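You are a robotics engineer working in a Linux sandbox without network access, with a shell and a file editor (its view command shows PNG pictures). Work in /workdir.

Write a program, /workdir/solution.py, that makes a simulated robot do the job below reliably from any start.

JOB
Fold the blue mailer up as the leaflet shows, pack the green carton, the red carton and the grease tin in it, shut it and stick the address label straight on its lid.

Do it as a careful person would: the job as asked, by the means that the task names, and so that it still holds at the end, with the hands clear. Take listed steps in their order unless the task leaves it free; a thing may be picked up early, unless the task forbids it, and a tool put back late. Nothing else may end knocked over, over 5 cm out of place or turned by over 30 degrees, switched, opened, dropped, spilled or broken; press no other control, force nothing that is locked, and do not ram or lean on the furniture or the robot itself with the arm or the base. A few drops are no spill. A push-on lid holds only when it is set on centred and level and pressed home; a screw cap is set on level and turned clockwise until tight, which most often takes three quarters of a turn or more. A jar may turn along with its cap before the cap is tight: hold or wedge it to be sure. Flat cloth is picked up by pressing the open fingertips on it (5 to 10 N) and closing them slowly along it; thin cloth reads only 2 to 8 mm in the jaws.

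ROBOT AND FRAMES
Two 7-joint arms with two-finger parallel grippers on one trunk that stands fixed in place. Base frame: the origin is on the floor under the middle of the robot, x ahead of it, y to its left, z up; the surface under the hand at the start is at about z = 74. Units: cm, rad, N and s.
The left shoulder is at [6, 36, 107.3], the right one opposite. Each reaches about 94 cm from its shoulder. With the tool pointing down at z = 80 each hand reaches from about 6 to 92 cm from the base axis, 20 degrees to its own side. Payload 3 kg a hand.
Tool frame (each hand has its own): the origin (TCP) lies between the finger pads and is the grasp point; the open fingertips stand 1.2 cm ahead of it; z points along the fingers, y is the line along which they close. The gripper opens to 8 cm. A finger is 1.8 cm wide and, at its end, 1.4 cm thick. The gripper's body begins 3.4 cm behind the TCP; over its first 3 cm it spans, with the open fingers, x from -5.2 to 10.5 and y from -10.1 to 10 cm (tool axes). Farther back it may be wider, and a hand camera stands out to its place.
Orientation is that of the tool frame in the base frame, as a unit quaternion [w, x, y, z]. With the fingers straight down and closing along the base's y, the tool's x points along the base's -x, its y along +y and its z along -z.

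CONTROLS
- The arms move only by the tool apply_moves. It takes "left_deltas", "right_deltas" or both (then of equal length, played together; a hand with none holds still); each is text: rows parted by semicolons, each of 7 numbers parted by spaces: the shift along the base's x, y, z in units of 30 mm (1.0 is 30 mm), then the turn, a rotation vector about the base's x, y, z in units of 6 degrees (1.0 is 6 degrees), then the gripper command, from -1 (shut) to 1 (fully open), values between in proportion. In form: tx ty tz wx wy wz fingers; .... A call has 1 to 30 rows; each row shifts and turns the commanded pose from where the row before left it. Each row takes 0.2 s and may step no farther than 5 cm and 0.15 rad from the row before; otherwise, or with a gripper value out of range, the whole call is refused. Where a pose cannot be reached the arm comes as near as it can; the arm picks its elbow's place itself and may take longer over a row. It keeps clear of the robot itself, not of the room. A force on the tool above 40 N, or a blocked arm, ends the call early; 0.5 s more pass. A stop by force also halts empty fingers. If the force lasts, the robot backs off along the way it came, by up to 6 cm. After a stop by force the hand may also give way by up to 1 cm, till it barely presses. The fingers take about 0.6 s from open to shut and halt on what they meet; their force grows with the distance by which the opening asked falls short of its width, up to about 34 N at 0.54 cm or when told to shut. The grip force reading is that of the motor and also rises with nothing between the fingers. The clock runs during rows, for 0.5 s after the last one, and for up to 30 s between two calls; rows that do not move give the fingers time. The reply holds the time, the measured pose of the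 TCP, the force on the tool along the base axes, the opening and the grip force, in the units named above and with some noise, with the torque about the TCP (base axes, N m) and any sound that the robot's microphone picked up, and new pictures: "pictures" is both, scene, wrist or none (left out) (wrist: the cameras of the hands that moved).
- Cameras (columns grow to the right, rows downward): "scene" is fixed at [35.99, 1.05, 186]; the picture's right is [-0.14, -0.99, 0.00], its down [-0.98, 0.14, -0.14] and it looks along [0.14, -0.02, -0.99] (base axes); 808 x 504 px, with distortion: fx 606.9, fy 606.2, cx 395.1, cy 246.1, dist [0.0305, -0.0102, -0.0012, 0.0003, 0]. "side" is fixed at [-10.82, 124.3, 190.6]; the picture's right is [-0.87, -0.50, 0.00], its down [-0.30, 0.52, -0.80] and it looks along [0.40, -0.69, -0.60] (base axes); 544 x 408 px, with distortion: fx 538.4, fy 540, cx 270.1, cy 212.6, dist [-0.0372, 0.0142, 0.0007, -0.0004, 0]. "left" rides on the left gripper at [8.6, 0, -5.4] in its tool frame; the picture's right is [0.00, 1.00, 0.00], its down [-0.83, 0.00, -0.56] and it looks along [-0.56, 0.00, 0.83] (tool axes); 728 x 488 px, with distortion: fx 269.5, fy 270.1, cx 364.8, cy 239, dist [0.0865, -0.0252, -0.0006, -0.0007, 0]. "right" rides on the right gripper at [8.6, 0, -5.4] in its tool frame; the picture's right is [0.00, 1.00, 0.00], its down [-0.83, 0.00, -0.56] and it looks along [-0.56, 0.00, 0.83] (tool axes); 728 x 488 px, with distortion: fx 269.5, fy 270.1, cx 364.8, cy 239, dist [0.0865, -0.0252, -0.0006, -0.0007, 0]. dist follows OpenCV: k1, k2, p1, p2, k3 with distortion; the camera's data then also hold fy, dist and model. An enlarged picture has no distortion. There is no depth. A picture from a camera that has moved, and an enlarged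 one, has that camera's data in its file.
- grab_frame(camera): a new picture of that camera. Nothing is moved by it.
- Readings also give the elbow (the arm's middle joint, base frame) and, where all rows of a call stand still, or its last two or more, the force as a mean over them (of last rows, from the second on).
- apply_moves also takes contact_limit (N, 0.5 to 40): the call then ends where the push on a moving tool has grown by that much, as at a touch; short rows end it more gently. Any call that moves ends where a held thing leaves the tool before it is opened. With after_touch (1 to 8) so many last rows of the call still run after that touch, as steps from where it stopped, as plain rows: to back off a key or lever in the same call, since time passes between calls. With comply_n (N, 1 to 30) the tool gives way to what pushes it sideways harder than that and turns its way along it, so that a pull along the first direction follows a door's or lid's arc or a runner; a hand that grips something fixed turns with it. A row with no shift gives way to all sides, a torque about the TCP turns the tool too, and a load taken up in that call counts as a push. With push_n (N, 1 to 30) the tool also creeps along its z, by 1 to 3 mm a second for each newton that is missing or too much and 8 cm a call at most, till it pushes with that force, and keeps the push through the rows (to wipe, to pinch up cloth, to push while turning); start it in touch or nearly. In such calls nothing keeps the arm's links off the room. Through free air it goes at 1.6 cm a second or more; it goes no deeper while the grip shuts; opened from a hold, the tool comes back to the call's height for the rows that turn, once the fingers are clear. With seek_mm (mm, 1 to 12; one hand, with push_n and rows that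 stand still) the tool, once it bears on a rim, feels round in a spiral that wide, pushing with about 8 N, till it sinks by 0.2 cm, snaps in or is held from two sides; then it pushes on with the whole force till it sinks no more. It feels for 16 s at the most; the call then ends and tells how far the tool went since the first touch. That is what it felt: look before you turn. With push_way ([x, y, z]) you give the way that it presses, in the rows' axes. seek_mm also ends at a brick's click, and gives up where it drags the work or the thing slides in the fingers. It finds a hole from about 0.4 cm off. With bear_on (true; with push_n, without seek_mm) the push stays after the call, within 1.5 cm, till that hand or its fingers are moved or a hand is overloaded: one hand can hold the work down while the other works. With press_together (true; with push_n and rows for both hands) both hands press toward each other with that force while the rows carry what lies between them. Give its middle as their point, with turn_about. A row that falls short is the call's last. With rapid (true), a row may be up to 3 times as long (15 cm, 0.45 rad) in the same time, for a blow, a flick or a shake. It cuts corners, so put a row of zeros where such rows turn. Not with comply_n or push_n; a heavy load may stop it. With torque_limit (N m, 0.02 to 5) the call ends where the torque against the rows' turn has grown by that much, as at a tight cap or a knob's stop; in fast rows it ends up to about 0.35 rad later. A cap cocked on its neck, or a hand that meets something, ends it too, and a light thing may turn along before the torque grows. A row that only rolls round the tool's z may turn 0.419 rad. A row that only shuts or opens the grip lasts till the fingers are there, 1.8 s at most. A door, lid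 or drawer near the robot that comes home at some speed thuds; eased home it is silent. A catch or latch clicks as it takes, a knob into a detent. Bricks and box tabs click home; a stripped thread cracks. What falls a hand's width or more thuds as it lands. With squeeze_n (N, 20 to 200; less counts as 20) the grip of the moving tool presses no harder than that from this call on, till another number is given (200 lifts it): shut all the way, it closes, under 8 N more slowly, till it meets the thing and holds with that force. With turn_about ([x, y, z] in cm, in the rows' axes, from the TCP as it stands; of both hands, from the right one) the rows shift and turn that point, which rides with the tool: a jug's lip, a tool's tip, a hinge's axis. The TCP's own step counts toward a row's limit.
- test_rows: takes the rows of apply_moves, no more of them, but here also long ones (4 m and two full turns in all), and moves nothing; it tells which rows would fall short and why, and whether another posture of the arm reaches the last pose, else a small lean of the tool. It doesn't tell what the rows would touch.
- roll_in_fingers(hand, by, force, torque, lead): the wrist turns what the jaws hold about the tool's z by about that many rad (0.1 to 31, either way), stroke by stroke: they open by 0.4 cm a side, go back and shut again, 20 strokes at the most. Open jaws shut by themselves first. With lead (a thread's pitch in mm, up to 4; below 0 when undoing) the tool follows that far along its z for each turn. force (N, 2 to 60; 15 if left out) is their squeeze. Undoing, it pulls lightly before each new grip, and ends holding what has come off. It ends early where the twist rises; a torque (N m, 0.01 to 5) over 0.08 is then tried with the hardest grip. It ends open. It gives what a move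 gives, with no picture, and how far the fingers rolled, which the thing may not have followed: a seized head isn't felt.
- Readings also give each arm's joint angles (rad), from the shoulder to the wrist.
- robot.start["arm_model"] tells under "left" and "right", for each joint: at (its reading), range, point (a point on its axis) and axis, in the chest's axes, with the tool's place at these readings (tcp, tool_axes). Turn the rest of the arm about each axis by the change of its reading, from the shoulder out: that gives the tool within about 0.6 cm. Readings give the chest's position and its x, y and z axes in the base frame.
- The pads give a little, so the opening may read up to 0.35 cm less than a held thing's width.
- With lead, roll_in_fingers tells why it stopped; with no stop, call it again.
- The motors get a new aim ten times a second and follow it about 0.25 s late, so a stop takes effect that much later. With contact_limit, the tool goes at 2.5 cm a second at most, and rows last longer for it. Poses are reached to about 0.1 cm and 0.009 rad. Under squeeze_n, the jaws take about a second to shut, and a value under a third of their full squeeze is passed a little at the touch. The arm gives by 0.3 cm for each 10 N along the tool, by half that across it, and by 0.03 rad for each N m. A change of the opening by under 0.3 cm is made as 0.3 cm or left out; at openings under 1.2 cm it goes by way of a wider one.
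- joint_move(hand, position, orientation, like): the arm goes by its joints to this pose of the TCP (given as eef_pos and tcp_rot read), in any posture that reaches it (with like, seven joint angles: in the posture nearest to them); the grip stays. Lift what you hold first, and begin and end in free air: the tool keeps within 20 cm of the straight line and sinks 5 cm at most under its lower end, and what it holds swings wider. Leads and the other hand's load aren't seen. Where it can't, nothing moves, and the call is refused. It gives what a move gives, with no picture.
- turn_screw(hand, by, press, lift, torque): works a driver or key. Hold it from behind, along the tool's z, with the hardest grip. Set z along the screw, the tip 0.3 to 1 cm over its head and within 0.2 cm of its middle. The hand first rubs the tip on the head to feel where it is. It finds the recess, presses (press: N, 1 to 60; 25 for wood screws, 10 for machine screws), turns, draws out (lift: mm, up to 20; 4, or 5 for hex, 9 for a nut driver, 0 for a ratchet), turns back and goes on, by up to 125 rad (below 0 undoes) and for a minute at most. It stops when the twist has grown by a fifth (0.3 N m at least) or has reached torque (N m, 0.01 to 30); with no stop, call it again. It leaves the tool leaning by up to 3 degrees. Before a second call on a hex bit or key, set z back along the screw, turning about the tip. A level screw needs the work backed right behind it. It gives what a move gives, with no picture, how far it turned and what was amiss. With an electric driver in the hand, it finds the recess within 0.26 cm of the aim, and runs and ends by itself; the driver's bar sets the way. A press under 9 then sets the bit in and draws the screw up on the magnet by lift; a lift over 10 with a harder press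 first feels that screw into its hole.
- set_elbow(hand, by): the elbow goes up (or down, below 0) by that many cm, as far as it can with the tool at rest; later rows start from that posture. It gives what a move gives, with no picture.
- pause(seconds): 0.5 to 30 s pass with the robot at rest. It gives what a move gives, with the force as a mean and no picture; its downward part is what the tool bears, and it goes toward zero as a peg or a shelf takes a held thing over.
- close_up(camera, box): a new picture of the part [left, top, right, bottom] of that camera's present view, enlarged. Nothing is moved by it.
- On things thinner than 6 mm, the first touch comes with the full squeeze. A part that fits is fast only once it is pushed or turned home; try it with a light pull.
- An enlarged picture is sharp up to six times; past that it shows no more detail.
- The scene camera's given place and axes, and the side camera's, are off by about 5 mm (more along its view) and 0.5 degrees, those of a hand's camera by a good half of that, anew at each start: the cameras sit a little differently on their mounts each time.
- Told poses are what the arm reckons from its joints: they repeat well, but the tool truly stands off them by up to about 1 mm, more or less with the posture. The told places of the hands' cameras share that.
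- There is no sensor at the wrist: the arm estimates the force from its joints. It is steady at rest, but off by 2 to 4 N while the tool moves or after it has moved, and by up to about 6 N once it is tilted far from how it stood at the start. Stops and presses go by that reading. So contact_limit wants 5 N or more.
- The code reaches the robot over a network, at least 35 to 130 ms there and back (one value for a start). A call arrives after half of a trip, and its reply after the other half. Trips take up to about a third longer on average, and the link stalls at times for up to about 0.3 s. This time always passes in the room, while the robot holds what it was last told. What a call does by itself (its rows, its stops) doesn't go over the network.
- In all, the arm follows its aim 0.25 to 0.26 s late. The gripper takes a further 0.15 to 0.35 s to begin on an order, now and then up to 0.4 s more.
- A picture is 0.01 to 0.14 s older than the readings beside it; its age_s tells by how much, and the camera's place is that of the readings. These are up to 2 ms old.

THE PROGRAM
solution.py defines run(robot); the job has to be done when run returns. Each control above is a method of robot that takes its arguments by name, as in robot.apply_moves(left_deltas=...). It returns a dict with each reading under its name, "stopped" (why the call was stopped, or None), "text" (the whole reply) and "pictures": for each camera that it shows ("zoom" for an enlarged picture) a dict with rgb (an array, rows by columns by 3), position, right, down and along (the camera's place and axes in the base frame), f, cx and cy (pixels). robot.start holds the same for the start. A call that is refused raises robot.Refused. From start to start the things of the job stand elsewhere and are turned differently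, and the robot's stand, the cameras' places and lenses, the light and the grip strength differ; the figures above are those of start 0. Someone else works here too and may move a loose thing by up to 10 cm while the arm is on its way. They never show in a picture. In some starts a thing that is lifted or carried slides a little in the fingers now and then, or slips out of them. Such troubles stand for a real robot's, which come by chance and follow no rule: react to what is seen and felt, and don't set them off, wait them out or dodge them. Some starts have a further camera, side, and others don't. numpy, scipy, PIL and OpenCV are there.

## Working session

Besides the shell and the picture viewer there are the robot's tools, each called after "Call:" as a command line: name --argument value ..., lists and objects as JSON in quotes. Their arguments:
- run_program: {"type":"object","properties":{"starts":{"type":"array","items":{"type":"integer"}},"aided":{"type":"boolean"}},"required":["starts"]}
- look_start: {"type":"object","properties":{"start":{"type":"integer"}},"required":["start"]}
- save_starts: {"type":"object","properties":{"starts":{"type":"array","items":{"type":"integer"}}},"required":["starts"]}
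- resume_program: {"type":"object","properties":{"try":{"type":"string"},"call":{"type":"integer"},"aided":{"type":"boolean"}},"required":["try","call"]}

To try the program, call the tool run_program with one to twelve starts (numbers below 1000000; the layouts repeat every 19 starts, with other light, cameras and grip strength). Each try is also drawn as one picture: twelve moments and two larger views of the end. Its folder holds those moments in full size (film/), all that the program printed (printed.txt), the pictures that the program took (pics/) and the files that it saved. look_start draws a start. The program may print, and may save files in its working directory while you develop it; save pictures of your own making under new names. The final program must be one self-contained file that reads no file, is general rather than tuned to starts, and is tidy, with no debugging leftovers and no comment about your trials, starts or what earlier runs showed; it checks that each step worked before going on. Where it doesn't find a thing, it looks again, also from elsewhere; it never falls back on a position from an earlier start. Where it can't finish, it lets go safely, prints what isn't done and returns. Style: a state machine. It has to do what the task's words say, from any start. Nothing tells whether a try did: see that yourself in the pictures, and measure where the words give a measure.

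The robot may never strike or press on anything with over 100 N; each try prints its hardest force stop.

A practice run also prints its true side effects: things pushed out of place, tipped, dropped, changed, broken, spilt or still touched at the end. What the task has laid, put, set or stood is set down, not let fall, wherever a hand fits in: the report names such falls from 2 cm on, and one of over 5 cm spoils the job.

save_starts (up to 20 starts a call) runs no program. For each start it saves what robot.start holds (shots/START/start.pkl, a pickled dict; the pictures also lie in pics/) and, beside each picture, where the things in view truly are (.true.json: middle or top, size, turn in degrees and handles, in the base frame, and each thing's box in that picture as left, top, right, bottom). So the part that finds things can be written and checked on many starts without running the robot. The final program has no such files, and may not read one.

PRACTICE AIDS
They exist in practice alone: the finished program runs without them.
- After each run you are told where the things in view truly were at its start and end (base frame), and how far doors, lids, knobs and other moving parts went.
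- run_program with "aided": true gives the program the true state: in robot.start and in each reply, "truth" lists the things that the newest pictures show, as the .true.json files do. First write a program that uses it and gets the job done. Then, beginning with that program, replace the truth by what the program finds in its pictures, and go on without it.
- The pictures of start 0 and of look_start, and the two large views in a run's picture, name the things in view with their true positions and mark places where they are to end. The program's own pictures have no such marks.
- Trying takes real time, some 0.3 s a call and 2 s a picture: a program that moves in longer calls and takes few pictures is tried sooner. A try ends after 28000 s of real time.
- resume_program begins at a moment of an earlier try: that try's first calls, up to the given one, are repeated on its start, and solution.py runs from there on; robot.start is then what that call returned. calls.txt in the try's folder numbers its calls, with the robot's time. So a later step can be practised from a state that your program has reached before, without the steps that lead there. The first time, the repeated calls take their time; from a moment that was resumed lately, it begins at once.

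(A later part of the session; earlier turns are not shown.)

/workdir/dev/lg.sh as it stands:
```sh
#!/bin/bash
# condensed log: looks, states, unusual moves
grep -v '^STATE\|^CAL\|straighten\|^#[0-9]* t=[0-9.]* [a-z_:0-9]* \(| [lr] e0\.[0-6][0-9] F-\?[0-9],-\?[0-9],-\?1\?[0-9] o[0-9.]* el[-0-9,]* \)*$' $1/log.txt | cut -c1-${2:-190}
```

Call:
run_program --starts '[19,20,24,27,31,23]' --aided true

```text
start 19: the program ran to its end; ended at 646 s after 336 calls; force stops 0; side effects: order filters was dropped, not set down; order tin was dropped, not set down; red carton was let fall 15 cm into its place; grease tin was let fall 8 cm into its place; picture: runs/126_start19/film.png
truly, at the start (base frame, cm): blue mailer middle [46.0, 2.7, 74.1], turned -73.0 degrees; green carton middle [63.1, 35.1, 75.6], turned -100.0 degrees; blue mailer inside top [46.3, 2.9, 74.3], turned -73.0 degrees; red carton middle [55.4, 36.4, 75.6], turned -100.0 degrees; grease tin middle [47.9, 37.7, 75.6], turned -100.0 degrees; address label middle [48.1, -36.6, 81.5], turned -85.0 degrees; order board middle [55.2, 36.4, 74.4], turned -100.0 degrees; orange towel middle [64.8, 56.0, 75.9], its own corners [[61.8, 51.2, 74.3], [56.2, 59.6, 74.3], [59.7, 60.9, 78.0], [77.1, 47.5, 74.3]], 36% lying open; blue mailer left lid wing middle [59.8, 18.9, 74.1], turned to 0.0 degrees (shut 90.0, open 0.0); blue mailer right back ear middle [58.1, -6.1, 74.1], turned to 0.0 degrees (shut 90.0, open 0.0); blue mailer right inner wall middle [52.2, -17.1, 74.1], turned to 0.0 degrees (shut 90.0, open 0.0); blue mailer right wall top middle [51.0, -13.6, 74.1], turned to 0.0 degrees (shut 90.0, open 0.0); blue mailer right outer wall middle [49.9, -10.0, 74.1], turned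 to -0.0 degrees (shut 90.0, open 0.0); blue mailer left back ear middle [50.9, 16.9, 74.1], turned to 0.0 degrees (shut 90.0, open 0.0); blue mailer right lid wing middle [66.5, -2.7, 74.1], turned to 0.0 degrees (shut 90.0, open 0.0); blue mailer left inner wall middle [39.8, 22.6, 74.1], turned to 0.0 degrees (shut 90.0, open 0.0)
truly, at the end (base frame, cm): blue mailer middle [57.0, -0.1, 74.1], turned -89.0 degrees; green carton middle [57.8, -3.0, 75.1], turned 1.0 degrees; blue mailer inside top [57.4, -0.1, 74.3], turned -89.0 degrees; red carton middle [56.5, 3.4, 75.1], turned 3.0 degrees; grease tin middle [55.7, 6.2, 76.6], turned -68.0 degrees; address label middle [48.1, -36.6, 81.5], turned -85.0 degrees; label feeder middle [52.4, -36.2, 77.7], turned -85.0 degrees; order board middle [55.2, 36.4, 74.4], turned -100.0 degrees; blue mailer left lid wing middle [60.2, 8.5, 86.6], turned to 93.9 degrees (shut 90.0, open 0.0); blue mailer right lid wing middle [60.5, -8.5, 86.6], turned to 93.6 degrees (shut 90.0, open 0.0); orange towel middle [64.8, 56.0, 75.9], its own corners [[61.8, 51.2, 74.3], [56.2, 59.6, 74.3], [59.7, 60.9, 78.0], [77.1, 47.5, 74.3]], 36% lying open; teal swim shirt middle [68.7, -57.9, 77.2], its own corners (two of the hem, then the upper outer ends) [[76.6, -57.5, 74.1], [69.4, -58.3, 74.1], [63.8, -48.1, 74.1], [74.2, -65.6, 74.1]], the middle of its top edge [60.3, -55.7, 74.5], 21% lying open; blue mailer right wall top middle [57.2, -9.6, 81.1], turned to 80.0 degrees (shut 90.0, open 0.0); blue mailer left wall top middle [56.9, 9.4, 81.1], turned to 80.9 degrees (shut 90.0, open 0.0); blue mailer tuck flap middle [63.2, 0.0, 95.1], turned to 1.0 degrees (shut 90.0, open 0.0); blue mailer right outer wall middle [57.2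, -9.9, 77.6], turned to 89.7 degrees (shut 90.0, open 0.0)
truly, parts that move: blue mailer left lid wing turns from 90 (shut) to 0 (open) degrees: 0 at the start, 0 to 159.8 on the way, 93.9 at the end; blue mailer right back ear turns from 90 (shut) to 0 (open) degrees: 0 at the start, -1.2 to 144.2 on the way, 89.5 at the end; blue mailer right inner wall turns from 90 (shut) to 0 (open) degrees: 0 at the start, 0 to 112.1 on the way, 99.3 at the end; blue mailer right wall top turns from 90 (shut) to 0 (open) degrees: 0 at the start, 0 to 98 on the way, 80 at the end; blue mailer right outer wall turns from 90 (shut) to 0 (open) degrees: -0 at the start, -0.1 to 90.3 on the way, 89.7 at the end; blue mailer left back ear turns from 90 (shut) to 0 (open) degrees: 0 at the start, -2.9 to 139.6 on the way, 89.5 at the end; blue mailer right lid wing turns from 90 (shut) to 0 (open) degrees: 0 at the start, 0 to 158.6 on the way, 93.6 at the end; blue mailer left inner wall turns from 90 (shut) to 0 (open) degrees: 0 at the start, 0 to 109.9 on the way, 98.5 at the end
place: the green carton has slipped (dev)
place: the red carton has slipped (dev)
place: the grease tin has slipped (dev)
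Not done: shut the lid, stick the label

start 20: the program ran to its end; ended at 723 s after 382 calls; force stops 0; side effects: order kit was dropped, not set down; green carton was let fall 14 cm into its place; picture: runs/126_start20/film.png
truly, at the start (base frame, cm): blue mailer middle [43.3, -1.0, 74.1], turned -92.0 degrees; green carton middle [49.1, 29.9, 75.6], turned -87.0 degrees; blue mailer inside top [43.7, -1.0, 74.3], turned -92.0 degrees; red carton middle [41.3, 29.6, 75.6], turned -87.0 degrees; grease tin middle [33.7, 29.2, 75.6], turned -87.0 degrees; address label middle [39.4, -39.8, 81.5], turned -73.0 degrees; blue mailer left inner wall middle [44.2, 19.8, 74.1], turned to 0.0 degrees (shut 90.0, open 0.0); order board middle [41.1, 29.6, 74.4], turned -87.0 degrees; blue mailer left wall top middle [44.0, 16.0, 74.1], turned to 0.0 degrees (shut 90.0, open 0.0); blue mailer left outer wall middle [43.9, 12.3, 74.1], turned to -0.0 degrees (shut 90.0, open 0.0); blue mailer left back ear middle [52.8, 10.6, 74.1], turned to 0.0 degrees (shut 90.0, open 0.0); blue mailer left lid wing middle [61.8, 9.5, 74.1], turned to 0.0 degrees (shut 90.0, open 0.0); blue mailer right lid wing middle [60.9, -13.0, 74.1], turned to 0.0 degrees (shut 90.0, open 0.0); blue mailer left front ear middle [34.9, 11.3, 74.1], turned to -0.0 degrees (shut 90.0, open 0.0); blue mailer right back ear middle [51.8, -13.4, 74.1], turned to 0.0 degrees (shut 90.0, open 0.0); blue mailer lid middle [61.3, -1.8, 74.1], turned to -0.0 degrees (shut 90.0, open 0.0)
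truly, at the end (base frame, cm): blue mailer middle [56.1, 0.1, 74.1], turned -91.0 degrees; green carton middle [56.1, 0.1, 75.1], turned 2.0 degrees; blue mailer inside top [56.5, 0.1, 74.3], turned -91.0 degrees; red carton middle [56.7, 4.8, 75.9], turned 2.0 degrees; grease tin middle [56.0, -0.6, 76.7], turned 86.0 degrees; address label middle [39.4, -39.9, 81.5], turned -73.0 degrees; label feeder middle [43.5, -38.6, 77.7], turned -73.0 degrees; orange towel middle [59.7, 51.0, 75.9], its own corners [[56.8, 46.2, 74.3], [51.1, 54.6, 74.3], [54.7, 55.9, 78.0], [72.1, 42.6, 74.3]], 36% lying open; blue mailer left lid wing middle [59.5, 8.6, 86.6], turned to 93.9 degrees (shut 90.0, open 0.0); blue mailer right lid wing middle [59.3, -8.5, 86.6], turned to 93.1 degrees (shut 90.0, open 0.0); order board middle [41.1, 29.6, 74.4], turned -87.0 degrees; blue mailer left wall top middle [56.2, 9.6, 81.1], turned to 83.0 degrees (shut 90.0, open 0.0); blue mailer right wall top middle [56.0, -9.5, 81.1], turned to 82.5 degrees (shut 90.0, open 0.0); teal swim shirt middle [63.7, -62.9, 77.2], its own corners (two of the hem, then the upper outer ends) [[71.6, -62.4, 74.1], [64.4, -63.3, 74.1], [58.8, -53.1, 74.1], [69.2, -70.6, 74.1]], the middle of its top edge [55.3, -60.7, 74.5], 21% lying open; blue mailer tuck flap middle [62.2, 0.0, 95.1], turned to 0.9 degrees (shut 90.0, open 0.0); blue mailer left outer wall middle [56.2, 9.9, 77.6], turned to 89.6 degrees (shut 90.0, open 0.0)
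truly, parts that move: blue mailer left inner wall turns from 90 (shut) to 0 (open) degrees: 0 at the start, 0 to 103.7 on the way, 96.4 at the end; blue mailer left wall top turns from 90 (shut) to 0 (open) degrees: 0 at the start, -0.6 to 96.1 on the way, 83 at the end; blue mailer left outer wall turns from 90 (shut) to 0 (open) degrees: -0 at the start, -0 to 90.4 on the way, 89.6 at the end; blue mailer left back ear turns from 90 (shut) to 0 (open) degrees: 0 at the start, -2.8 to 141.1 on the way, 89.5 at the end; blue mailer left lid wing turns from 90 (shut) to 0 (open) degrees: 0 at the start, 0 to 159.5 on the way, 93.9 at the end; blue mailer right lid wing turns from 90 (shut) to 0 (open) degrees: 0 at the start, 0 to 158.3 on the way, 93.1 at the end; blue mailer left front ear turns from 90 (shut) to 0 (open) degrees: -0 at the start, -19 to 130.8 on the way, 89.5 at the end; blue mailer right back ear turns from 90 (shut) to 0 (open) degrees: 0 at the start, -1.2 to 144.8 on the way, 89.5 at the end
place: the green carton has slipped (dev)
place: the red carton has slipped (dev)
place: the grease tin has slipped (dev)
Not done: shut the lid, stick the label

start 24: the program ran to its end; ended at 855 s after 511 calls; force stops 1, the hardest at 40 N; side effects: none; picture: runs/126_start24/film.png
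truly, at the start (base frame, cm): blue mailer middle [46.9, 9.5, 74.1], turned -95.0 degrees; green carton middle [51.8, 42.3, 75.6], turned 82.0 degrees; blue mailer inside top [47.3, 9.4, 74.3], turned -95.0 degrees; red carton middle [59.5, 41.2, 75.6], turned 82.0 degrees; grease tin middle [67.0, 40.2, 75.6], turned 82.0 degrees; address label middle [48.2, -30.2, 81.5], turned -97.0 degrees; order board middle [59.7, 41.2, 74.4], turned 82.0 degrees; blue mailer right back ear middle [54.8, -3.3, 74.1], turned to 0.0 degrees (shut 90.0, open 0.0); blue mailer right lid wing middle [63.9, -3.3, 74.1], turned to 0.0 degrees (shut 90.0, open 0.0); blue mailer left inner wall middle [48.7, 30.2, 74.1], turned to 0.0 degrees (shut 90.0, open 0.0); blue mailer right wall top middle [45.5, -7.6, 74.1], turned to 0.0 degrees (shut 90.0, open 0.0); blue mailer right inner wall middle [45.1, -11.3, 74.1], turned to 0.0 degrees (shut 90.0, open 0.0); blue mailer right outer wall middle [45.8, -3.8, 74.1], turned to -0.0 degrees (shut 90.0, open 0.0); blue mailer left wall top middle [48.3, 26.5, 74.1], turned to 0.0 degrees (shut 90.0, open 0.0); label feeder middle [52.5, -30.7, 77.7], turned -97.0 degrees; blue mailer left outer wall middle [48.0, 22.7, 74.1], turned to -0.0 degrees (shut 90.0, open 0.0)
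truly, at the end (base frame, cm): blue mailer middle [57.0, 0.0, 74.1], turned -90.0 degrees; green carton middle [57.9, -4.0, 75.1], turned 179.0 degrees; blue mailer inside top [57.4, 0.0, 74.3], turned -90.0 degrees; red carton middle [57.3, 1.8, 75.1], turned 171.0 degrees; grease tin middle [55.8, -0.8, 76.7], turned 78.0 degrees; address label middle [48.1, -30.9, 81.5], turned -93.0 degrees; label feeder middle [52.3, -31.2, 77.7], turned -93.0 degrees; order board middle [59.7, 41.2, 74.4], turned 82.0 degrees; teal swim shirt middle [68.7, -52.9, 77.2], its own corners (two of the hem, then the upper outer ends) [[76.6, -52.5, 74.1], [69.4, -53.3, 74.1], [63.8, -43.1, 74.1], [74.2, -60.6, 74.1]], the middle of its top edge [60.3, -50.7, 74.5], 21% lying open; blue mailer right lid wing middle [60.3, -8.6, 86.6], turned to 92.1 degrees (shut 90.0, open 0.0); blue mailer left lid wing middle [60.3, 8.5, 86.6], turned to 94.7 degrees (shut 90.0, open 0.0); blue mailer left wall top middle [57.0, 9.6, 81.0], turned to 92.2 degrees (shut 90.0, open 0.0); blue mailer right wall top middle [57.0, -9.5, 81.1], turned to 88.4 degrees (shut 90.0, open 0.0); orange towel middle [64.8, 61.0, 75.9], its own corners [[61.8, 56.2, 74.3], [56.2, 64.6, 74.3], [59.7, 65.9, 78.0], [77.1, 52.5, 74.3]], 36% lying open; blue mailer tuck flap middle [63.1, 0.0, 95.1], turned to -0.4 degrees (shut 90.0, open 0.0); blue mailer left outer wall middle [57.0, 9.9, 77.6], turned to 89.6 degrees (shut 90.0, open 0.0)
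truly, parts that move: blue mailer right back ear turns from 90 (shut) to 0 (open) degrees: 0 at the start, -1.2 to 146.7 on the way, 89.5 at the end; blue mailer right lid wing turns from 90 (shut) to 0 (open) degrees: 0 at the start, -1.1 to 158 on the way, 92.1 at the end; blue mailer left inner wall turns from 90 (shut) to 0 (open) degrees: 0 at the start, 0 to 108.5 on the way, 87.2 at the end; blue mailer right wall top turns from 90 (shut) to 0 (open) degrees: 0 at the start, 0 to 98.3 on the way, 88.4 at the end; blue mailer right inner wall turns from 90 (shut) to 0 (open) degrees: 0 at the start, 0 to 104.2 on the way, 91 at the end; blue mailer right outer wall turns from 90 (shut) to 0 (open) degrees: -0 at the start, -0 to 90.4 on the way, 89.6 at the end; blue mailer left wall top turns from 90 (shut) to 0 (open) degrees: 0 at the start, -0.5 to 98.6 on the way, 92.2 at the end; blue mailer left outer wall turns from 90 (shut) to 0 (open) degrees: -0 at the start, -0 to 90.4 on the way, 89.6 at the end
place: the green carton has slipped (dev)
pick: the green carton is not in the left hand
place: the red carton has slipped (dev)
place: the grease tin has slipped (dev)
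pick: stopped in row 3 (left hand): the arm was blocked (forearm on something outside); the commanded pose is now the measured one
pick: stopped in row 3 (left hand): the arm was blocked (forearm on something outside); the commanded pose is now the measured one
place: stopped in row 29 (left hand): the force on the tool passed its limit at 40 N (the readings are from after the stop); the commanded pose is now the measured one
Not done: shut the lid, stick the label

start 27: the program ran to its end; ended at 808 s after 471 calls; force stops 0; side effects: none; picture: runs/126_start27/film.png
truly, at the start (base frame, cm): blue mailer middle [56.4, 8.1, 74.1], turned -94.0 degrees; green carton middle [58.7, 38.4, 75.6], turned -177.0 degrees; blue mailer inside top [56.8, 8.0, 74.3], turned -94.0 degrees; red carton middle [58.3, 46.2, 75.6], turned -177.0 degrees; grease tin middle [57.9, 53.8, 75.6], turned -177.0 degrees; address label middle [64.0, -29.9, 81.5], turned -85.0 degrees; blue mailer right front ear middle [46.6, -3.2, 74.1], turned to -0.0 degrees (shut 90.0, open 0.0); blue mailer right outer wall middle [55.5, -5.2, 74.1], turned to -0.0 degrees (shut 90.0, open 0.0); blue mailer right wall top middle [55.2, -9.0, 74.1], turned to 0.0 degrees (shut 90.0, open 0.0); blue mailer right inner wall middle [54.9, -12.7, 74.1], turned to 0.0 degrees (shut 90.0, open 0.0); blue mailer front wall middle [47.4, 8.7, 74.1], turned to 0.0 degrees (shut 90.0, open 0.0); order board middle [58.3, 46.4, 74.4], turned -177.0 degrees; blue mailer right back ear middle [64.5, -4.6, 74.1], turned to 0.0 degrees (shut 90.0, open 0.0); blue mailer left inner wall middle [58.0, 28.8, 74.1], turned to 0.0 degrees (shut 90.0, open 0.0); blue mailer left front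 ear middle [48.4, 20.7, 74.1], turned to -0.0 degrees (shut 90.0, open 0.0); blue mailer left wall top middle [57.7, 25.1, 74.1], turned to 0.0 degrees (shut 90.0, open 0.0)
truly, at the end (base frame, cm): blue mailer middle [56.9, 0.0, 74.1], turned -90.0 degrees; green carton middle [57.6, -3.0, 75.1], turned -180.0 degrees; blue mailer inside top [57.3, 0.0, 74.3], turned -90.0 degrees; red carton middle [57.5, 2.9, 75.1], turned 180.0 degrees; grease tin middle [56.7, -0.1, 76.7], turned -179.0 degrees; address label middle [64.0, -29.9, 81.5], turned -85.0 degrees; label feeder middle [68.3, -29.5, 77.7], turned -85.0 degrees; order board middle [58.3, 46.4, 74.4], turned -177.0 degrees; blue mailer left lid wing middle [60.2, 8.6, 86.6], turned to 93.0 degrees (shut 90.0, open 0.0); blue mailer right lid wing middle [60.2, -8.6, 86.6], turned to 91.5 degrees (shut 90.0, open 0.0); blue mailer left wall top middle [56.9, 9.5, 81.1], turned to 82.0 degrees (shut 90.0, open 0.0); blue mailer right wall top middle [56.9, -9.5, 81.1], turned to 81.4 degrees (shut 90.0, open 0.0); teal swim shirt middle [78.7, -52.9, 77.2], its own corners (two of the hem, then the upper outer ends) [[86.6, -52.5, 74.1], [79.4, -53.3, 74.1], [73.8, -43.1, 74.1], [84.2, -60.6, 74.1]], the middle of its top edge [70.3, -50.7, 74.5], 21% lying open; blue mailer tuck flap middle [62.9, 0.0, 95.1], turned to 1.0 degrees (shut 90.0, open 0.0); blue mailer left outer wall middle [56.9, 9.9, 77.6], turned to 89.6 degrees (shut 90.0, open 0.0); blue mailer right outer wall middle [56.9, -9.8, 77.6], turned to 89.7 degrees (shut 90.0, open 0.0)
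truly, parts that move: blue mailer right front ear turns from 90 (shut) to 0 (open) degrees: -0 at the start, -24 to 132.5 on the way, 89.5 at the end; blue mailer right outer wall turns from 90 (shut) to 0 (open) degrees: -0 at the start, -0 to 90.4 on the way, 89.7 at the end; blue mailer right wall top turns from 90 (shut) to 0 (open) degrees: 0 at the start, 0 to 98 on the way, 81.4 at the end; blue mailer right inner wall turns from 90 (shut) to 0 (open) degrees: 0 at the start, 0 to 108.1 on the way, 97.9 at the end; blue mailer front wall turns from 90 (shut) to 0 (open) degrees: 0 at the start, 0 to 145.2 on the way, 89.7 at the end; blue mailer right back ear turns from 90 (shut) to 0 (open) degrees: 0 at the start, -1.2 to 144.6 on the way, 89.5 at the end; blue mailer left inner wall turns from 90 (shut) to 0 (open) degrees: 0 at the start, 0 to 110.1 on the way, 97.3 at the end; blue mailer left front ear turns from 90 (shut) to 0 (open) degrees: -0 at the start, -24 to 131.3 on the way, 89.5 at the end
place: the green carton has slipped (dev)
pick: the red carton is not in the left hand
place: the red carton has slipped (dev)
place: the grease tin has slipped (dev)
Not done: shut the lid, stick the label

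start 31: the program ran to its end; ended at 576 s after 285 calls; force stops 0; side effects: order kit was dropped, not set down; order filters was dropped, not set down; order tin was dropped, not set down; green carton was let fall 9 cm into its place; red carton was let fall 12 cm into its place; grease tin was let fall 8 cm into its place; picture: runs/126_start31/film.png
truly, at the start (base frame, cm): blue mailer middle [55.1, -4.8, 74.1], turned -95.0 degrees; green carton middle [49.8, 25.7, 75.6], turned 96.0 degrees; blue mailer inside top [55.5, -4.8, 74.3], turned -95.0 degrees; red carton middle [57.5, 26.5, 75.6], turned 96.0 degrees; grease tin middle [65.1, 27.2, 75.6], turned 96.0 degrees; address label middle [56.4, -44.8, 81.5], turned -79.0 degrees; blue mailer right outer wall middle [53.9, -18.0, 74.1], turned to -0.0 degrees (shut 90.0, open 0.0); blue mailer right front ear middle [45.1, -16.0, 74.1], turned to -0.0 degrees (shut 90.0, open 0.0); blue mailer right wall top middle [53.6, -21.8, 74.1], turned to 0.0 degrees (shut 90.0, open 0.0); blue mailer right inner wall middle [53.3, -25.5, 74.1], turned to 0.0 degrees (shut 90.0, open 0.0); order board middle [57.7, 26.5, 74.4], turned 96.0 degrees; blue mailer left inner wall middle [56.9, 16.0, 74.1], turned to 0.0 degrees (shut 90.0, open 0.0); blue mailer front wall middle [46.0, -4.0, 74.1], turned to 0.0 degrees (shut 90.0, open 0.0); blue mailer right back ear middle [63.0, -17.5, 74.1], turned to 0.0 degrees (shut 90.0, open 0.0); blue mailer left wall top middle [56.6, 12.3, 74.1], turned to 0.0 degrees (shut 90.0, open 0.0); blue mailer back wall middle [64.2, -5.6, 74.1], turned to -0.0 degrees (shut 90.0, open 0.0)
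truly, at the end (base frame, cm): blue mailer middle [57.2, -3.0, 74.1], turned -90.0 degrees; green carton middle [57.0, 1.0, 75.1], turned 179.0 degrees; blue mailer inside top [57.6, -3.0, 74.3], turned -90.0 degrees; red carton middle [55.9, -4.0, 75.9], turned 178.0 degrees; grease tin middle [55.8, 1.6, 76.7], turned 84.0 degrees; address label middle [56.4, -44.8, 81.5], turned -79.0 degrees; label feeder middle [60.6, -44.0, 77.7], turned -79.0 degrees; blue mailer right lid wing middle [60.4, -11.5, 86.6], turned to 92.9 degrees (shut 90.0, open 0.0); order board middle [57.7, 26.5, 74.4], turned 96.0 degrees; orange towel middle [74.8, 46.0, 75.9], its own corners [[71.8, 41.2, 74.3], [66.2, 49.6, 74.3], [69.7, 50.9, 78.0], [87.1, 37.5, 74.3]], 36% lying open; blue mailer right wall top middle [57.1, -12.5, 81.1], turned to 83.6 degrees (shut 90.0, open 0.0); blue mailer tuck flap middle [63.2, -3.0, 95.1], turned to 1.0 degrees (shut 90.0, open 0.0); blue mailer left lid wing middle [60.5, 5.6, 86.6], turned to 93.4 degrees (shut 90.0, open 0.0); blue mailer right outer wall middle [57.1, -12.8, 77.6], turned to 89.6 degrees (shut 90.0, open 0.0); blue mailer right inner wall middle [57.1, -12.1, 77.7], turned to 95.8 degrees (shut 90.0, open 0.0); blue mailer right back ear middle [60.3, -12.5, 77.5], turned to 89.5 degrees (shut 90.0, open 0.0)
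truly, parts that move: blue mailer right outer wall turns from 90 (shut) to 0 (open) degrees: -0 at the start, -0 to 90.4 on the way, 89.6 at the end; blue mailer right front ear turns from 90 (shut) to 0 (open) degrees: -0 at the start, -24.7 to 132.8 on the way, 89.5 at the end; blue mailer right wall top turns from 90 (shut) to 0 (open) degrees: 0 at the start, 0 to 98.1 on the way, 83.6 at the end; blue mailer right inner wall turns from 90 (shut) to 0 (open) degrees: 0 at the start, 0 to 109.5 on the way, 95.8 at the end; blue mailer left inner wall turns from 90 (shut) to 0 (open) degrees: 0 at the start, 0 to 108.1 on the way, 96.7 at the end; blue mailer front wall turns from 90 (shut) to 0 (open) degrees: 0 at the start, 0 to 145.5 on the way, 89.7 at the end; blue mailer right back ear turns from 90 (shut) to 0 (open) degrees: 0 at the start, -1.2 to 142.6 on the way, 89.5 at the end; blue mailer left wall top turns from 90 (shut) to 0 (open) degrees: 0 at the start, -0.5 to 98 on the way, 82.7 at the end
place: the green carton has slipped (dev)
place: the red carton has slipped (dev)
place: the grease tin has slipped (dev)
Not done: shut the lid, stick the label

start 23: the program ran to its end; ended at 861 s after 544 calls; force stops 0; side effects: none; picture: runs/126_start23/film.png
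truly, at the start (base frame, cm): blue mailer middle [41.6, -3.1, 74.1], turned -74.0 degrees; green carton middle [48.9, 30.4, 75.6], turned 96.0 degrees; blue mailer inside top [42.0, -3.0, 74.3], turned -74.0 degrees; red carton middle [56.7, 31.2, 75.6], turned 96.0 degrees; grease tin middle [64.2, 32.0, 75.6], turned 96.0 degrees; address label middle [45.9, -39.8, 81.5], turned -90.0 degrees; blue mailer right back ear middle [53.6, -12.1, 74.1], turned to 0.0 degrees (shut 90.0, open 0.0); blue mailer right lid wing middle [62.1, -8.8, 74.1], turned to 0.0 degrees (shut 90.0, open 0.0); blue mailer right wall top middle [46.5, -19.5, 74.1], turned to 0.0 degrees (shut 90.0, open 0.0); blue mailer right inner wall middle [47.5, -23.1, 74.1], turned to 0.0 degrees (shut 90.0, open 0.0); order board middle [56.9, 31.3, 74.4], turned 96.0 degrees; blue mailer right outer wall middle [45.4, -15.8, 74.1], turned to -0.0 degrees (shut 90.0, open 0.0); blue mailer lid middle [59.0, 2.0, 74.1], turned to -0.0 degrees (shut 90.0, open 0.0); blue mailer back wall middle [50.4, -0.5, 74.1], turned to -0.0 degrees (shut 90.0, open 0.0); blue mailer left lid wing middle [55.8, 12.8, 74.1], turned to 0.0 degrees (shut 90.0, open 0.0); label feeder middle [50.2, -39.8, 77.7], turned -90.0 degrees
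truly, at the end (base frame, cm): blue mailer middle [41.5, -23.8, 74.1], turned -68.0 degrees; green carton middle [43.1, -26.1, 75.1], turned -159.0 degrees; blue mailer inside top [41.9, -23.7, 74.3], turned -68.0 degrees; red carton middle [64.7, 20.0, 74.8], turned 8.0 degrees; grease tin middle [64.2, 32.0, 75.6], turned 96.0 degrees; address label middle [45.9, -39.8, 81.5], turned -90.0 degrees; blue mailer right lid wing middle [49.9, -32.6, 86.4], turned to 1.2 degrees (shut 90.0, open 0.0); blue mailer tuck flap middle [47.0, -21.6, 94.1], turned to -54.3 degrees (shut 90.0, open 0.0); blue mailer lid middle [45.8, -22.1, 86.5], turned to 8.5 degrees (shut 90.0, open 0.0); blue mailer right wall top middle [45.0, -32.6, 81.0], turned to 92.7 degrees (shut 90.0, open 0.0); label feeder middle [50.2, -39.8, 77.7], turned -90.0 degrees; blue mailer right back ear middle [47.9, -31.5, 77.4], turned to 89.5 degrees (shut 90.0, open 0.0); blue mailer right outer wall middle [45.2, -32.9, 77.6], turned to 89.6 degrees (shut 90.0, open 0.0); blue mailer right inner wall middle [44.9, -32.3, 77.6], turned to 86.7 degrees (shut 90.0, open 0.0); order board middle [56.9, 31.3, 74.4], turned 96.0 degrees; blue mailer right front ear middle [42.1, -33.8, 77.5], turned to 89.5 degrees (shut 90.0, open 0.0)
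truly, parts that move: blue mailer right back ear turns from 90 (shut) to 0 (open) degrees: 0 at the start, -1.2 to 144.8 on the way, 89.5 at the end; blue mailer right lid wing turns from 90 (shut) to 0 (open) degrees: 0 at the start, 0 to 3.9 on the way, 1.2 at the end; blue mailer right wall top turns from 90 (shut) to 0 (open) degrees: 0 at the start, 0 to 98.5 on the way, 92.7 at the end; blue mailer right inner wall turns from 90 (shut) to 0 (open) degrees: 0 at the start, -0.1 to 105.9 on the way, 86.7 at the end; blue mailer right outer wall turns from 90 (shut) to 0 (open) degrees: -0 at the start, -0 to 90.4 on the way, 89.6 at the end; blue mailer lid turns from 90 (shut) to 0 (open) degrees: -0 at the start, -0.2 to 20.7 on the way, 8.5 at the end; blue mailer back wall turns from 90 (shut) to 0 (open) degrees: -0 at the start, -0 to 91.1 on the way, 91 at the end; blue mailer left lid wing turns from 90 (shut) to 0 (open) degrees: 0 at the start, 0 to 1.4 on the way, 1.4 at the end
place: the green carton has slipped (dev)
place: the red carton has slipped (dev)
place: the mailer is not seen clearly
recover: the mailer is not seen clearly
recover: the mailer is not seen clearly
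recover: the mailer is not seen clearly
recover: the red carton has slipped out of the left hand
recover: the mailer is not seen clearly
recover: the mailer is not seen clearly
recover: the mailer is not seen clearly
recover: the mailer is not seen clearly
recover: the mailer is not seen clearly
recover: the mailer is not seen clearly
recover: the mailer is not seen clearly
recover: the mailer is not seen clearly
recover: the mailer is not seen clearly
recover: the mailer is not seen clearly
Not done: pack the red carton, pack the grease tin, shut the lid, stick the label
```

```bash
cd /workdir; dev/lg.sh runs/126_start23 200 | sed -n '/== centre/,$p' | head -70
```

```text
== centre call 159
      LOOK approach:1402<approach:2148<anchor:1440<move_box:1671<centre:1664 [60.04, 10.13, -89.59] d=0.04 s=0.74 ERR=0.07 | 
      LOOK stand_back:1395<move_box:1674<centre:1664 [57.03, 0.01, -89.35] d=0.11 s=0.80 ERR=0.04 lid=1 | 
== centre call 173
== pick call 173
      FIND green carton 3 (array([48.88, 30.3 , 76.48]), 96.1, 1.5) ([48.9, 30.4, 75.6], 96.0, 0)
      FIND green carton 2 (array([48.89, 30.38, 76.38]), 96.3, 1.5) ([48.9, 30.4, 75.6], 96.0, 0)
      FIND green carton 2 (array([48.9 , 30.37, 76.4 ]), 96.3, 1.5) ([48.9, 30.4, 75.6], 96.0, 0)
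== place call 186
DROPPED green carton u=11.4 tilt=0
TROUBLE the green carton has slipped (dev)
== recover call 189
      LOOK stand_back:1395<recover:1959 [57.03, 0.0, -89.37] d=0.01 s=0.81  lid=1 | 
== place call 198
== pick call 198
      FIND green carton 3 (array([56.35, 15.2 , 75.56]), -2.0, 1.5) None
      LOOK approach:1402<approach:2148<anchor:1440<move_box:1671<make_room:1682<pick:1697 [57.07, 0.06, -89.27] d=0.09 s=0.68  | 
      LOOK stand_back:1395<move_box:1674<make_room:1682<pick:1697 [61.58, -7.52, -90.28] d=0.09 s=0.74  lid=0 | 
== pick call 215
      FIND green carton 3 (array([56.35, 15.2 , 75.6 ]), -2.1, 1.5) None
      FIND green carton 2 (array([56.42, 15.26, 75.45]), -1.8, 1.5) None
      FIND green carton 2 (array([56.36, 15.24, 75.51]), -1.9, 1.5) None
== place call 228
      LOOK approach:1402<approach:2148<place:1764 [61.59, -7.51, -90.27] d=0.01 s=0.57 ERR=0.09 | 
      LOOK stand_back:1395<place:1773 [61.58, -7.52, -90.3] d=0.01 s=0.74 ERR=0.10 lid=0 | 
== pick call 240
      FIND green carton 3 (array([ 62.2 , -10.38,  75.96]), -0.4, 1.5) ([62.2, -10.4, 75.1], 179.0, 180)
== pick call 243
      FIND red carton 3 (array([56.63, 31.22, 76.34]), 96.1, 1.5) ([56.7, 31.2, 75.6], 96.0, 0)
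      FIND red carton 2 (array([56.64, 31.23, 76.32]), 96.1, 1.5) ([56.7, 31.2, 75.6], 96.0, 0)
      FIND red carton 2 (array([56.61, 31.24, 76.36]), 96.3, 1.5) ([56.7, 31.2, 75.6], 96.0, 0)
== place call 256
DROPPED red carton u=11.6 tilt=0
TROUBLE the red carton has slipped (dev)
== recover call 259
      LOOK stand_back:1395<recover:1959 [61.59, -7.52, -90.2] d=0.03 s=0.71 ERR=0.12 lid=0 | 
== place call 267
== pick call 267
      FIND red carton 3 (array([61.24,  5.  , 79.18]), -180.0, 5.0) ([61.3, 5.0, 76.5], 180.0, 90)
      LOOK approach:1402<approach:2148<anchor:1440<move_box:1671<make_room:1682<pick:1697 [61.62, -7.5, -90.36] d=0.06 s=0.65 ERR=0.13 | 
      LOOK stand_back:1395<move_box:1674<make_room:1682<pick:1697 [42.91, -6.89, -89.74] d=0.09 s=0.73 ERR=0.10 lid=1(0) | 
== pick call 284
      FIND red carton 3 (array([61.28,  5.03, 79.1 ]), -180.5, 5.0) ([61.3, 5.0, 76.5], 180.0, 90)
      FIND red carton 2 (array([61.32,  5.06, 79.07]), -180.1, 5.0) ([61.3, 5.0, 76.5], 180.0, 90)
#291 t=554 topple:1726 | l e0.40 F-1,0,0 o0.00 el25,19  the left forearm leant on something, up to 20 N
#292 t=556 topple:1727 | l e2.69 F-1,1,0 o0.00 el25,20 stopped in row 7 (left hand): the arm was blocked (forearm on something outside); the commanded the left forearm leant on something, up to 42 N h
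#293 t=563 topple:1729 | l e0.10 F0,2,-1 o0.00 el18,26  the left forearm leant on something, up to 13 N hardest press of base, trunk or arm so far: 42 N
#294 t=567 stand_back:1393 | l e0.13 F-1,0,-2 o0.00 el12,38 | r e0.12 F2,0,0 o3.36 el12,-35  hardest press of base, trunk or arm so far: 42 N
      LOOK stand_back:1395<topple:1730<pick:1699 [43.32, -6.88, -87.24] d=0.85 s=0.66 ERR=0.07 lid=0(-0) | 
== pick call 297
      FIND red carton 3 (array([61.28,  5.03, 79.12]), -180.8, 5.0) ([61.3, 5.0, 76.5], 180.0, 90)
#301 t=572 topple:1720 | l e0.08 F0,1,0 o0.00 el19,24  hardest press of base, trunk or arm so far: 42 N
      FIND red carton 2 (array([61.29,  5.05, 79.07]), -0.4, 5.0) ([61.3, 5.0, 76.5], 180.0, 90)
#304 t=574 topple:1726 | l e0.52 F0,0,1 o0.00 el25,19  the left forearm leant on something, up to 25 N hardest press of base, trunk or arm so far: 42 N
#305 t=575 topple:1726 | l e0.27 F1,0,1 o0.00 el25,19  the left forearm leant on something, up to 25 N hardest press of base, trunk or arm so far: 42 N
#306 t=579 topple:1727 | l e0.42 F-1,-1,-1 o0.00 el25,19 stopped in row 20 (left hand): the force on the tool changed by as much as was asked; the comma the left forearm leant on something, up to 13 N
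#307 t=586 topple:1729 | l e0.21 F1,1,-2 o0.00 el18,25  the left forearm leant on something, up to 6 N hardest press of base, trunk or arm so far: 42 N
#308 t=589 stand_back:1393 | l e0.26 F0,0,0 o0.00 el12,38 | r e0.07 F1,0,1 o3.36 el12,-35  hardest press of base, trunk or arm so far: 42 N
#312 t=590 stand_back:1395 | l e0.24 F0,-1,0 o0.00 el12,38 | r e0.07 F1,0,1 o3.36 el12,-35  hardest press of base, trunk or arm so far: 42 N
#316 t=593 stand_back:1395 | l e0.20 F0,1,0 o0.00 el20,29 | r e0.10 F1,-2,0 o3.36 el23,-37  hardest press of base, trunk or arm so far: 42 N
#319 t=597 stand_back:1395 | l e0.24 F0,0,-1 o0.00 el12,38 | r e0.11 F1,1,0 o3.36 el12,-35  hardest press of base, trunk or arm so far: 42 N
      LOOK stand_back:1395<topple:1730<pick:1699 [43.29, -6.8, -85.83] d=0.33 s=0.60 ERR=0.13 lid=10(8) | tuck=-34
== pick call 319
      FIND red carton 3 (array([61.28,  5.03, 79.11]), -180.8, 5.0) ([61.3, 5.0, 76.5], 180.0, 90)
#323 t=601 topple:1720 | l e0.29 F0,1,0 o0.00 el19,24  hardest press of base, trunk or arm so far: 42 N
      FIND red carton 2 (array([61.26,  5.02, 79.19]), -0.4, 5.0) ([61.3, 5.0, 76.5], 180.0, 90)
#326 t=604 topple:1726 | l e0.19 F-1,1,0 o0.00 el25,19  hardest press of base, trunk or arm so far: 42 N
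#327 t=608 topple:1727 | l e0.33 F-1,2,2 o0.00 el26,19 stopped in row 21 (left hand): the force on the tool changed by as much as was asked; the comma the left forearm leant on something, up to 5 N ha
#328 t=615 topple:1729 | l e0.09 F0,1,0 o0.00 el19,25  the left forearm leant on something, up to 5 N hardest press of base, trunk or arm so far: 42 N
#329 t=618 stand_back:1393 | l e0.10 F1,1,-1 o0.00 el12,38 | r e0.05 F0,0,0 o3.36 el12,-35  hardest press of base, trunk or arm so far: 42 N
```

```bash
cd /workdir; dev/lg.sh runs/126_start24 200 | sed -n '/== centre/,$p' | head -120
```

```text
== centre call 160
      LOOK approach:1402<approach:2148<anchor:1440<move_box:1671<centre:1664 [57.01, 17.6, -90.11] d=0.05 s=0.67 ERR=0.03 | 
      LOOK stand_back:1395<move_box:1674<centre:1664 [56.97, -0.07, -89.72] d=0.24 s=0.77 ERR=0.11 lid=0 | 
== centre call 174
== pick call 174
      FIND green carton 3 (array([51.88, 42.35, 76.2 ]), 81.6, 1.5) ([51.8, 42.3, 75.6], 82.0, 0)
      FIND green carton 2 (array([51.76, 42.27, 76.51]), 82.0, 1.5) ([51.8, 42.3, 75.6], 82.0, 0)
      FIND green carton 2 (array([51.76, 42.36, 76.35]), 82.1, 1.5) ([51.8, 42.3, 75.6], 82.0, 0)
== place call 187
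#189 t=414 approach:2145 | l e0.13 F1,-1,0 o6.95 el17,18  heard: thud
DROPPED green carton u=16.2 tilt=0
TROUBLE the green carton has slipped (dev)
== recover call 190
      LOOK stand_back:1395<recover:1959 [56.97, -0.07, -89.7] d=0.01 s=0.77 ERR=0.11 lid=0 | 
== place call 199
== pick call 199
      FIND green carton 3 (array([55.84, 16.06, 75.5 ]), -179.5, 1.5) ([55.9, 16.0, 74.8], -180.0, 0)
      LOOK approach:1402<approach:2148<anchor:1440<move_box:1671<make_room:1682<pick:1697 [56.99, -0.05, -89.75] d=0.03 s=0.64 ERR=0.08 | 
      LOOK stand_back:1395<move_box:1674<make_room:1682<pick:1697 [60.43, -7.01, -90.11] d=0.11 s=0.69 ERR=0.11 lid=0 | 
== pick call 216
      FIND green carton 3 (array([55.85, 16.06, 75.48]), -179.8, 1.5) ([55.9, 16.0, 74.8], -180.0, 0)
      FIND green carton 2 (array([55.72, 16.11, 75.54]), -179.5, 1.5) ([55.9, 16.0, 74.8], -180.0, 0)
      FIND green carton 2 (array([55.7 , 16.14, 75.59]), -179.7, 1.5) ([55.9, 16.0, 74.8], -180.0, 0)
TROUBLE the green carton is not in the left hand
== recover call 228
      LOOK stand_back:1395<recover:1959 [60.43, -7.02, -90.1] d=0.00 s=0.70 ERR=0.11 lid=0 | 
== pick call 236
      FIND green carton 3 (array([62.93, 17.76, 75.48]), -175.8, 1.5) ([63.0, 17.8, 74.8], -176.0, 0)
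      LOOK approach:1402<approach:2148<anchor:1440<move_box:1671<make_room:1682<pick:1697 [60.44, -7.01, -90.12] d=0.02 s=0.61 ERR=0.10 | 
      LOOK stand_back:1395<move_box:1674<make_room:1682<pick:1697 [60.92, -9.4, -90.11] d=0.06 s=0.69 ERR=0.12 lid=0 | 
== pick call 253
      FIND green carton 3 (array([62.93, 17.77, 75.48]), -175.8, 1.5) ([63.0, 17.8, 74.8], -176.0, 0)
      FIND green carton 2 (array([62.79, 17.82, 75.54]), -176.0, 1.5) ([63.0, 17.8, 74.8], -176.0, 0)
      FIND green carton 2 (array([62.79, 17.88, 75.59]), -176.1, 1.5) ([63.0, 17.8, 74.8], -176.0, 0)
== place call 266
      LOOK approach:1402<approach:2148<place:1764 [60.88, -9.36, -90.17] d=0.08 s=0.52 ERR=0.09 | 
      LOOK stand_back:1395<place:1773 [60.93, -9.4, -90.13] d=0.07 s=0.69 ERR=0.12 lid=0 | 
== pick call 278
      FIND green carton 3 (array([ 61.6 , -12.4 ,  75.96]), -180.1, 1.5) ([61.7, -12.3, 75.1], 180.0, 0)
== pick call 281
      FIND red carton 3 (array([59.51, 41.18, 76.35]), 81.7, 1.5) ([59.5, 41.2, 75.6], 82.0, 0)
      FIND red carton 2 (array([59.52, 41.25, 76.2 ]), 82.1, 1.5) ([59.5, 41.2, 75.6], 82.0, 0)
      FIND red carton 2 (array([59.49, 41.24, 76.32]), 81.8, 1.5) ([59.5, 41.2, 75.6], 82.0, 0)
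== place call 294
DROPPED red carton u=19.8 tilt=0
TROUBLE the red carton has slipped (dev)
== recover call 297
      LOOK stand_back:1395<recover:1959 [60.93, -9.4, -90.08] d=0.02 s=0.69 ERR=0.12 lid=0 | 
== place call 306
== pick call 306
      FIND red carton 3 (array([56.68, 10.19, 75.63]), -180.4, 1.5) ([56.7, 10.3, 74.8], 180.0, 0)
      LOOK approach:1402<approach:2148<anchor:1440<move_box:1671<make_room:1682<pick:1697 [60.95, -9.39, -90.13] d=0.03 s=0.61 ERR=0.09 | 
      LOOK stand_back:1395<move_box:1674<make_room:1682<pick:1697 [61.95, -12.35, -89.96] d=0.25 s=0.75 ERR=0.10 lid=0(0) | 
== pick call 323
      FIND red carton 3 (array([56.68, 10.15, 75.6 ]), -180.4, 1.5) ([56.7, 10.3, 74.8], 180.0, 0)
      FIND red carton 2 (array([56.65, 10.37, 75.46]), -180.2, 1.5) ([56.7, 10.3, 74.8], 180.0, 0)
      FIND red carton 2 (array([56.62, 10.41, 75.53]), -180.3, 1.5) ([56.7, 10.3, 74.8], 180.0, 0)
== place call 336
      LOOK approach:1402<approach:2148<place:1764 [61.91, -12.36, -89.86] d=0.06 s=0.58 ERR=0.14 | 
      LOOK stand_back:1395<place:1773 [61.96, -12.35, -89.94] d=0.07 s=0.74 ERR=0.10 lid=0(0) | 
== pick call 348
      FIND red carton 3 (array([ 62.56, -12.15,  76.17]), -0.4, 1.5) ([62.7, -9.5, 75.1], 180.0, 0)
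== pick call 351
      FIND grease tin 3 (array([67. , 40. , 76.4]), 90.0, 1.6) ([67.0, 40.2, 75.6], 82.0, 0)
      FIND grease tin 2 (array([67.25, 40.  , 76.4 ]), 90.0, 1.6) ([67.0, 40.2, 75.6], 82.0, 0)
      FIND grease tin 2 (array([67.25, 40.  , 76.4 ]), 90.0, 1.6) ([67.0, 40.2, 75.6], 82.0, 0)
== place call 364
#366 t=628 approach:2145 | l e0.08 F1,0,1 o6.95 el22,16  heard: thud
DROPPED grease tin u=12.9 tilt=0
TROUBLE the grease tin has slipped (dev)
== recover call 367
      LOOK stand_back:1395<recover:1959 [61.96, -12.35, -89.96] d=0.01 s=0.74 ERR=0.10 lid=0(0) | 
== place call 376
== pick call 376
      FIND grease tin 3 (array([60.37,  0.34, 76.2 ]), 75.0, 1.6) ([60.5, 0.5, 74.8], -98.0, 0)
      LOOK approach:1402<approach:2148<anchor:1440<move_box:1671<make_room:1682<pick:1697 [61.98, -12.34, -90.01] d=0.04 s=0.60 ERR=0.08 | 
      LOOK stand_back:1395<move_box:1674<make_room:1682<pick:1697 [41.89, -11.46, -89.81] d=0.15 s=0.75 ERR=0.14 lid=1(0) | 
== pick call 394
      FIND grease tin 3 (array([60.37,  0.34, 76.2 ]), 75.0, 1.6) ([60.5, 0.5, 74.8], -99.0, 0)
      FIND grease tin 2 (array([60.62,  0.34, 75.6 ]), 90.0, 1.6) ([60.5, 0.5, 74.8], -99.0, 0)
      FIND grease tin 2 (array([60.37,  0.34, 75.6 ]), 75.0, 1.6) ([60.5, 0.5, 74.8], -99.0, 0)
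#404 t=675 pick:1707 | l e1.88 F2,0,2 o6.16 el30,24 stopped in row 3 (left hand): the arm was blocked (forearm on something outside); the commanded the left forearm leant on something, up to 34 N hard
TROUBLE stopped in row 3 (left hand): the arm was blocked (forearm on something outside); the commanded pose is now the measured one
== recover call 404
#405 t=676 withdraw:1980 | l e0.09 F3,0,0 o7.94 el30,24  the left forearm leant on something, up to 5 N hardest press of base, trunk or arm so far: 31 N
#406 t=678 withdraw:1980 | l e0.08 F2,-1,0 o7.94 el28,25  hardest press of base, trunk or arm so far: 31 N
#407 t=680 withdraw:1980 | l e0.07 F2,-2,-1 o7.94 el24,31  hardest press of base, trunk or arm so far: 31 N
#408 t=683 withdraw:1983 | l e0.06 F1,-1,0 o7.94 el12,36 | r e0.03 F1,-1,1 o3.34 el12,-37  hardest press of base, trunk or arm so far: 31 N
#409 t=684 stand_back:1393 | l e0.09 F-1,0,-1 o7.94 el12,36 | r e0.10 F0,-1,0 o3.34 el12,-37  hardest press of base, trunk or arm so far: 31 N
      LOOK stand_back:1395<recover:1959 [41.91, -11.56, -89.99] d=0.14 s=0.78 ERR=0.11 lid=1(0) | 
== pick call 412
      FIND grease tin 3 (array([60.37,  0.34, 75.6 ]), 75.0, 1.6) ([60.5, 0.5, 74.8], -99.0, 0)
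#416 t=688 hover_over:1749 | l e0.03 F2,0,0 o6.16 el27,27  hardest press of base, trunk or arm so far: 31 N
      FIND grease tin 2 (array([60.37,  0.34, 75.6 ]), 75.0, 1.6) ([60.5, 0.5, 74.8], -99.0, 0)
#419 t=690 hover_over:1749 | l e0.10 F2,-1,2 o6.16 el29,25  hardest press of base, trunk or arm so far: 31 N
      FIND grease tin 2 (array([60.37,  0.34, 75.6 ]), 75.0, 1.6) ([60.5, 0.5, 74.8], -99.0, 0)
#422 t=692 pick:1707 | l e1.30 F3,-2,-1 o6.16 el31,25 stopped in row 3 (left hand): the arm was blocked (forearm on something outside); the commanded the left forearm leant on something, up to 41 N ha
TROUBLE stopped in row 3 (left hand): the arm was blocked (forearm on something outside); the commanded pose is now the measured one
== recover call 422
#423 t=693 withdraw:1980 | l e0.06 F2,-2,0 o7.94 el31,25  hardest press of base, trunk or arm so far: 39 N
#424 t=695 withdraw:1980 | l e0.06 F2,-1,0 o7.94 el29,26  hardest press of base, trunk or arm so far: 39 N
#425 t=697 withdraw:1980 | l e0.09 F0,-1,-1 o7.94 el24,31  hardest press of base, trunk or arm so far: 39 N
#426 t=700 withdraw:1983 | l e0.11 F-1,-2,-2 o7.94 el12,36 | r e0.04 F0,-3,0 o3.34 el12,-37  hardest press of base, trunk or arm so far: 39 N
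#427 t=700 stand_back:1393 | l e0.10 F-1,-3,0 o7.94 el12,36 | r e0.06 F0,-3,0 o3.34 el12,-36  hardest press of base, trunk or arm so far: 39 N
      LOOK stand_back:1395<recover:1959 [41.88, -12.25, -91.43] d=0.94 s=0.77 ERR=0.09 lid=2(1) | 
== pick call 430
      FIND grease tin 3 (array([60.37,  0.34, 75.6 ]), 75.0, 1.6) ([60.5, 0.5, 74.8], -99.0, 0)
#434 t=705 hover_over:1749 | l e0.10 F1,-2,0 o6.16 el27,27  hardest press of base, trunk or arm so far: 39 N
      FIND grease tin 2 (array([60.62,  0.34, 75.6 ]), 90.0, 1.6) ([60.5, 0.5, 74.8], -99.0, 0)
#437 t=707 hover_over:1749 | l e0.11 F2,-2,0 o6.16 el30,26  hardest press of base, trunk or arm so far: 39 N
      FIND grease tin 2 (array([60.37,  0.34, 75.6 ]), 75.0, 1.6) ([60.5, 0.5, 74.8], -99.0, 0)
#440 t=708 pick:1707 | l e0.09 F2,-1,2 o6.16 el31,25  hardest press of base, trunk or arm so far: 39 N
#441 t=710 pick:1708 | l e0.10 F1,0,0 o6.16 el32,24  hardest press of base, trunk or arm so far: 39 N
#442 t=712 pick:1710 | l e0.11 F1,0,0 o4.98 el32,25  hardest press of base, trunk or arm so far: 39 N
#443 t=714 pick:1712 | l e0.14 F2,-2,-2 o4.98 el29,26  hardest press of base, trunk or arm so far: 39 N
== place call 443
#444 t=720 approach:1401 | l e5.30 F1,2,3 o4.98 el18,21 stopped in row 29 (left hand): the force on the tool passed its limit at 40 N (the readings are hardest press of base, trunk or arm so far: 39 N
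TROUBLE stopped in row 29 (left hand): the force on the tool passed its limit at 40 N (the readings are from after the stop); the commanded pose is now the measured one
== recover call 444
#445 t=721 withdraw:1980 | l e0.02 F1,1,2 o4.98 el18,21  hardest press of base, trunk or arm so far: 39 N
```

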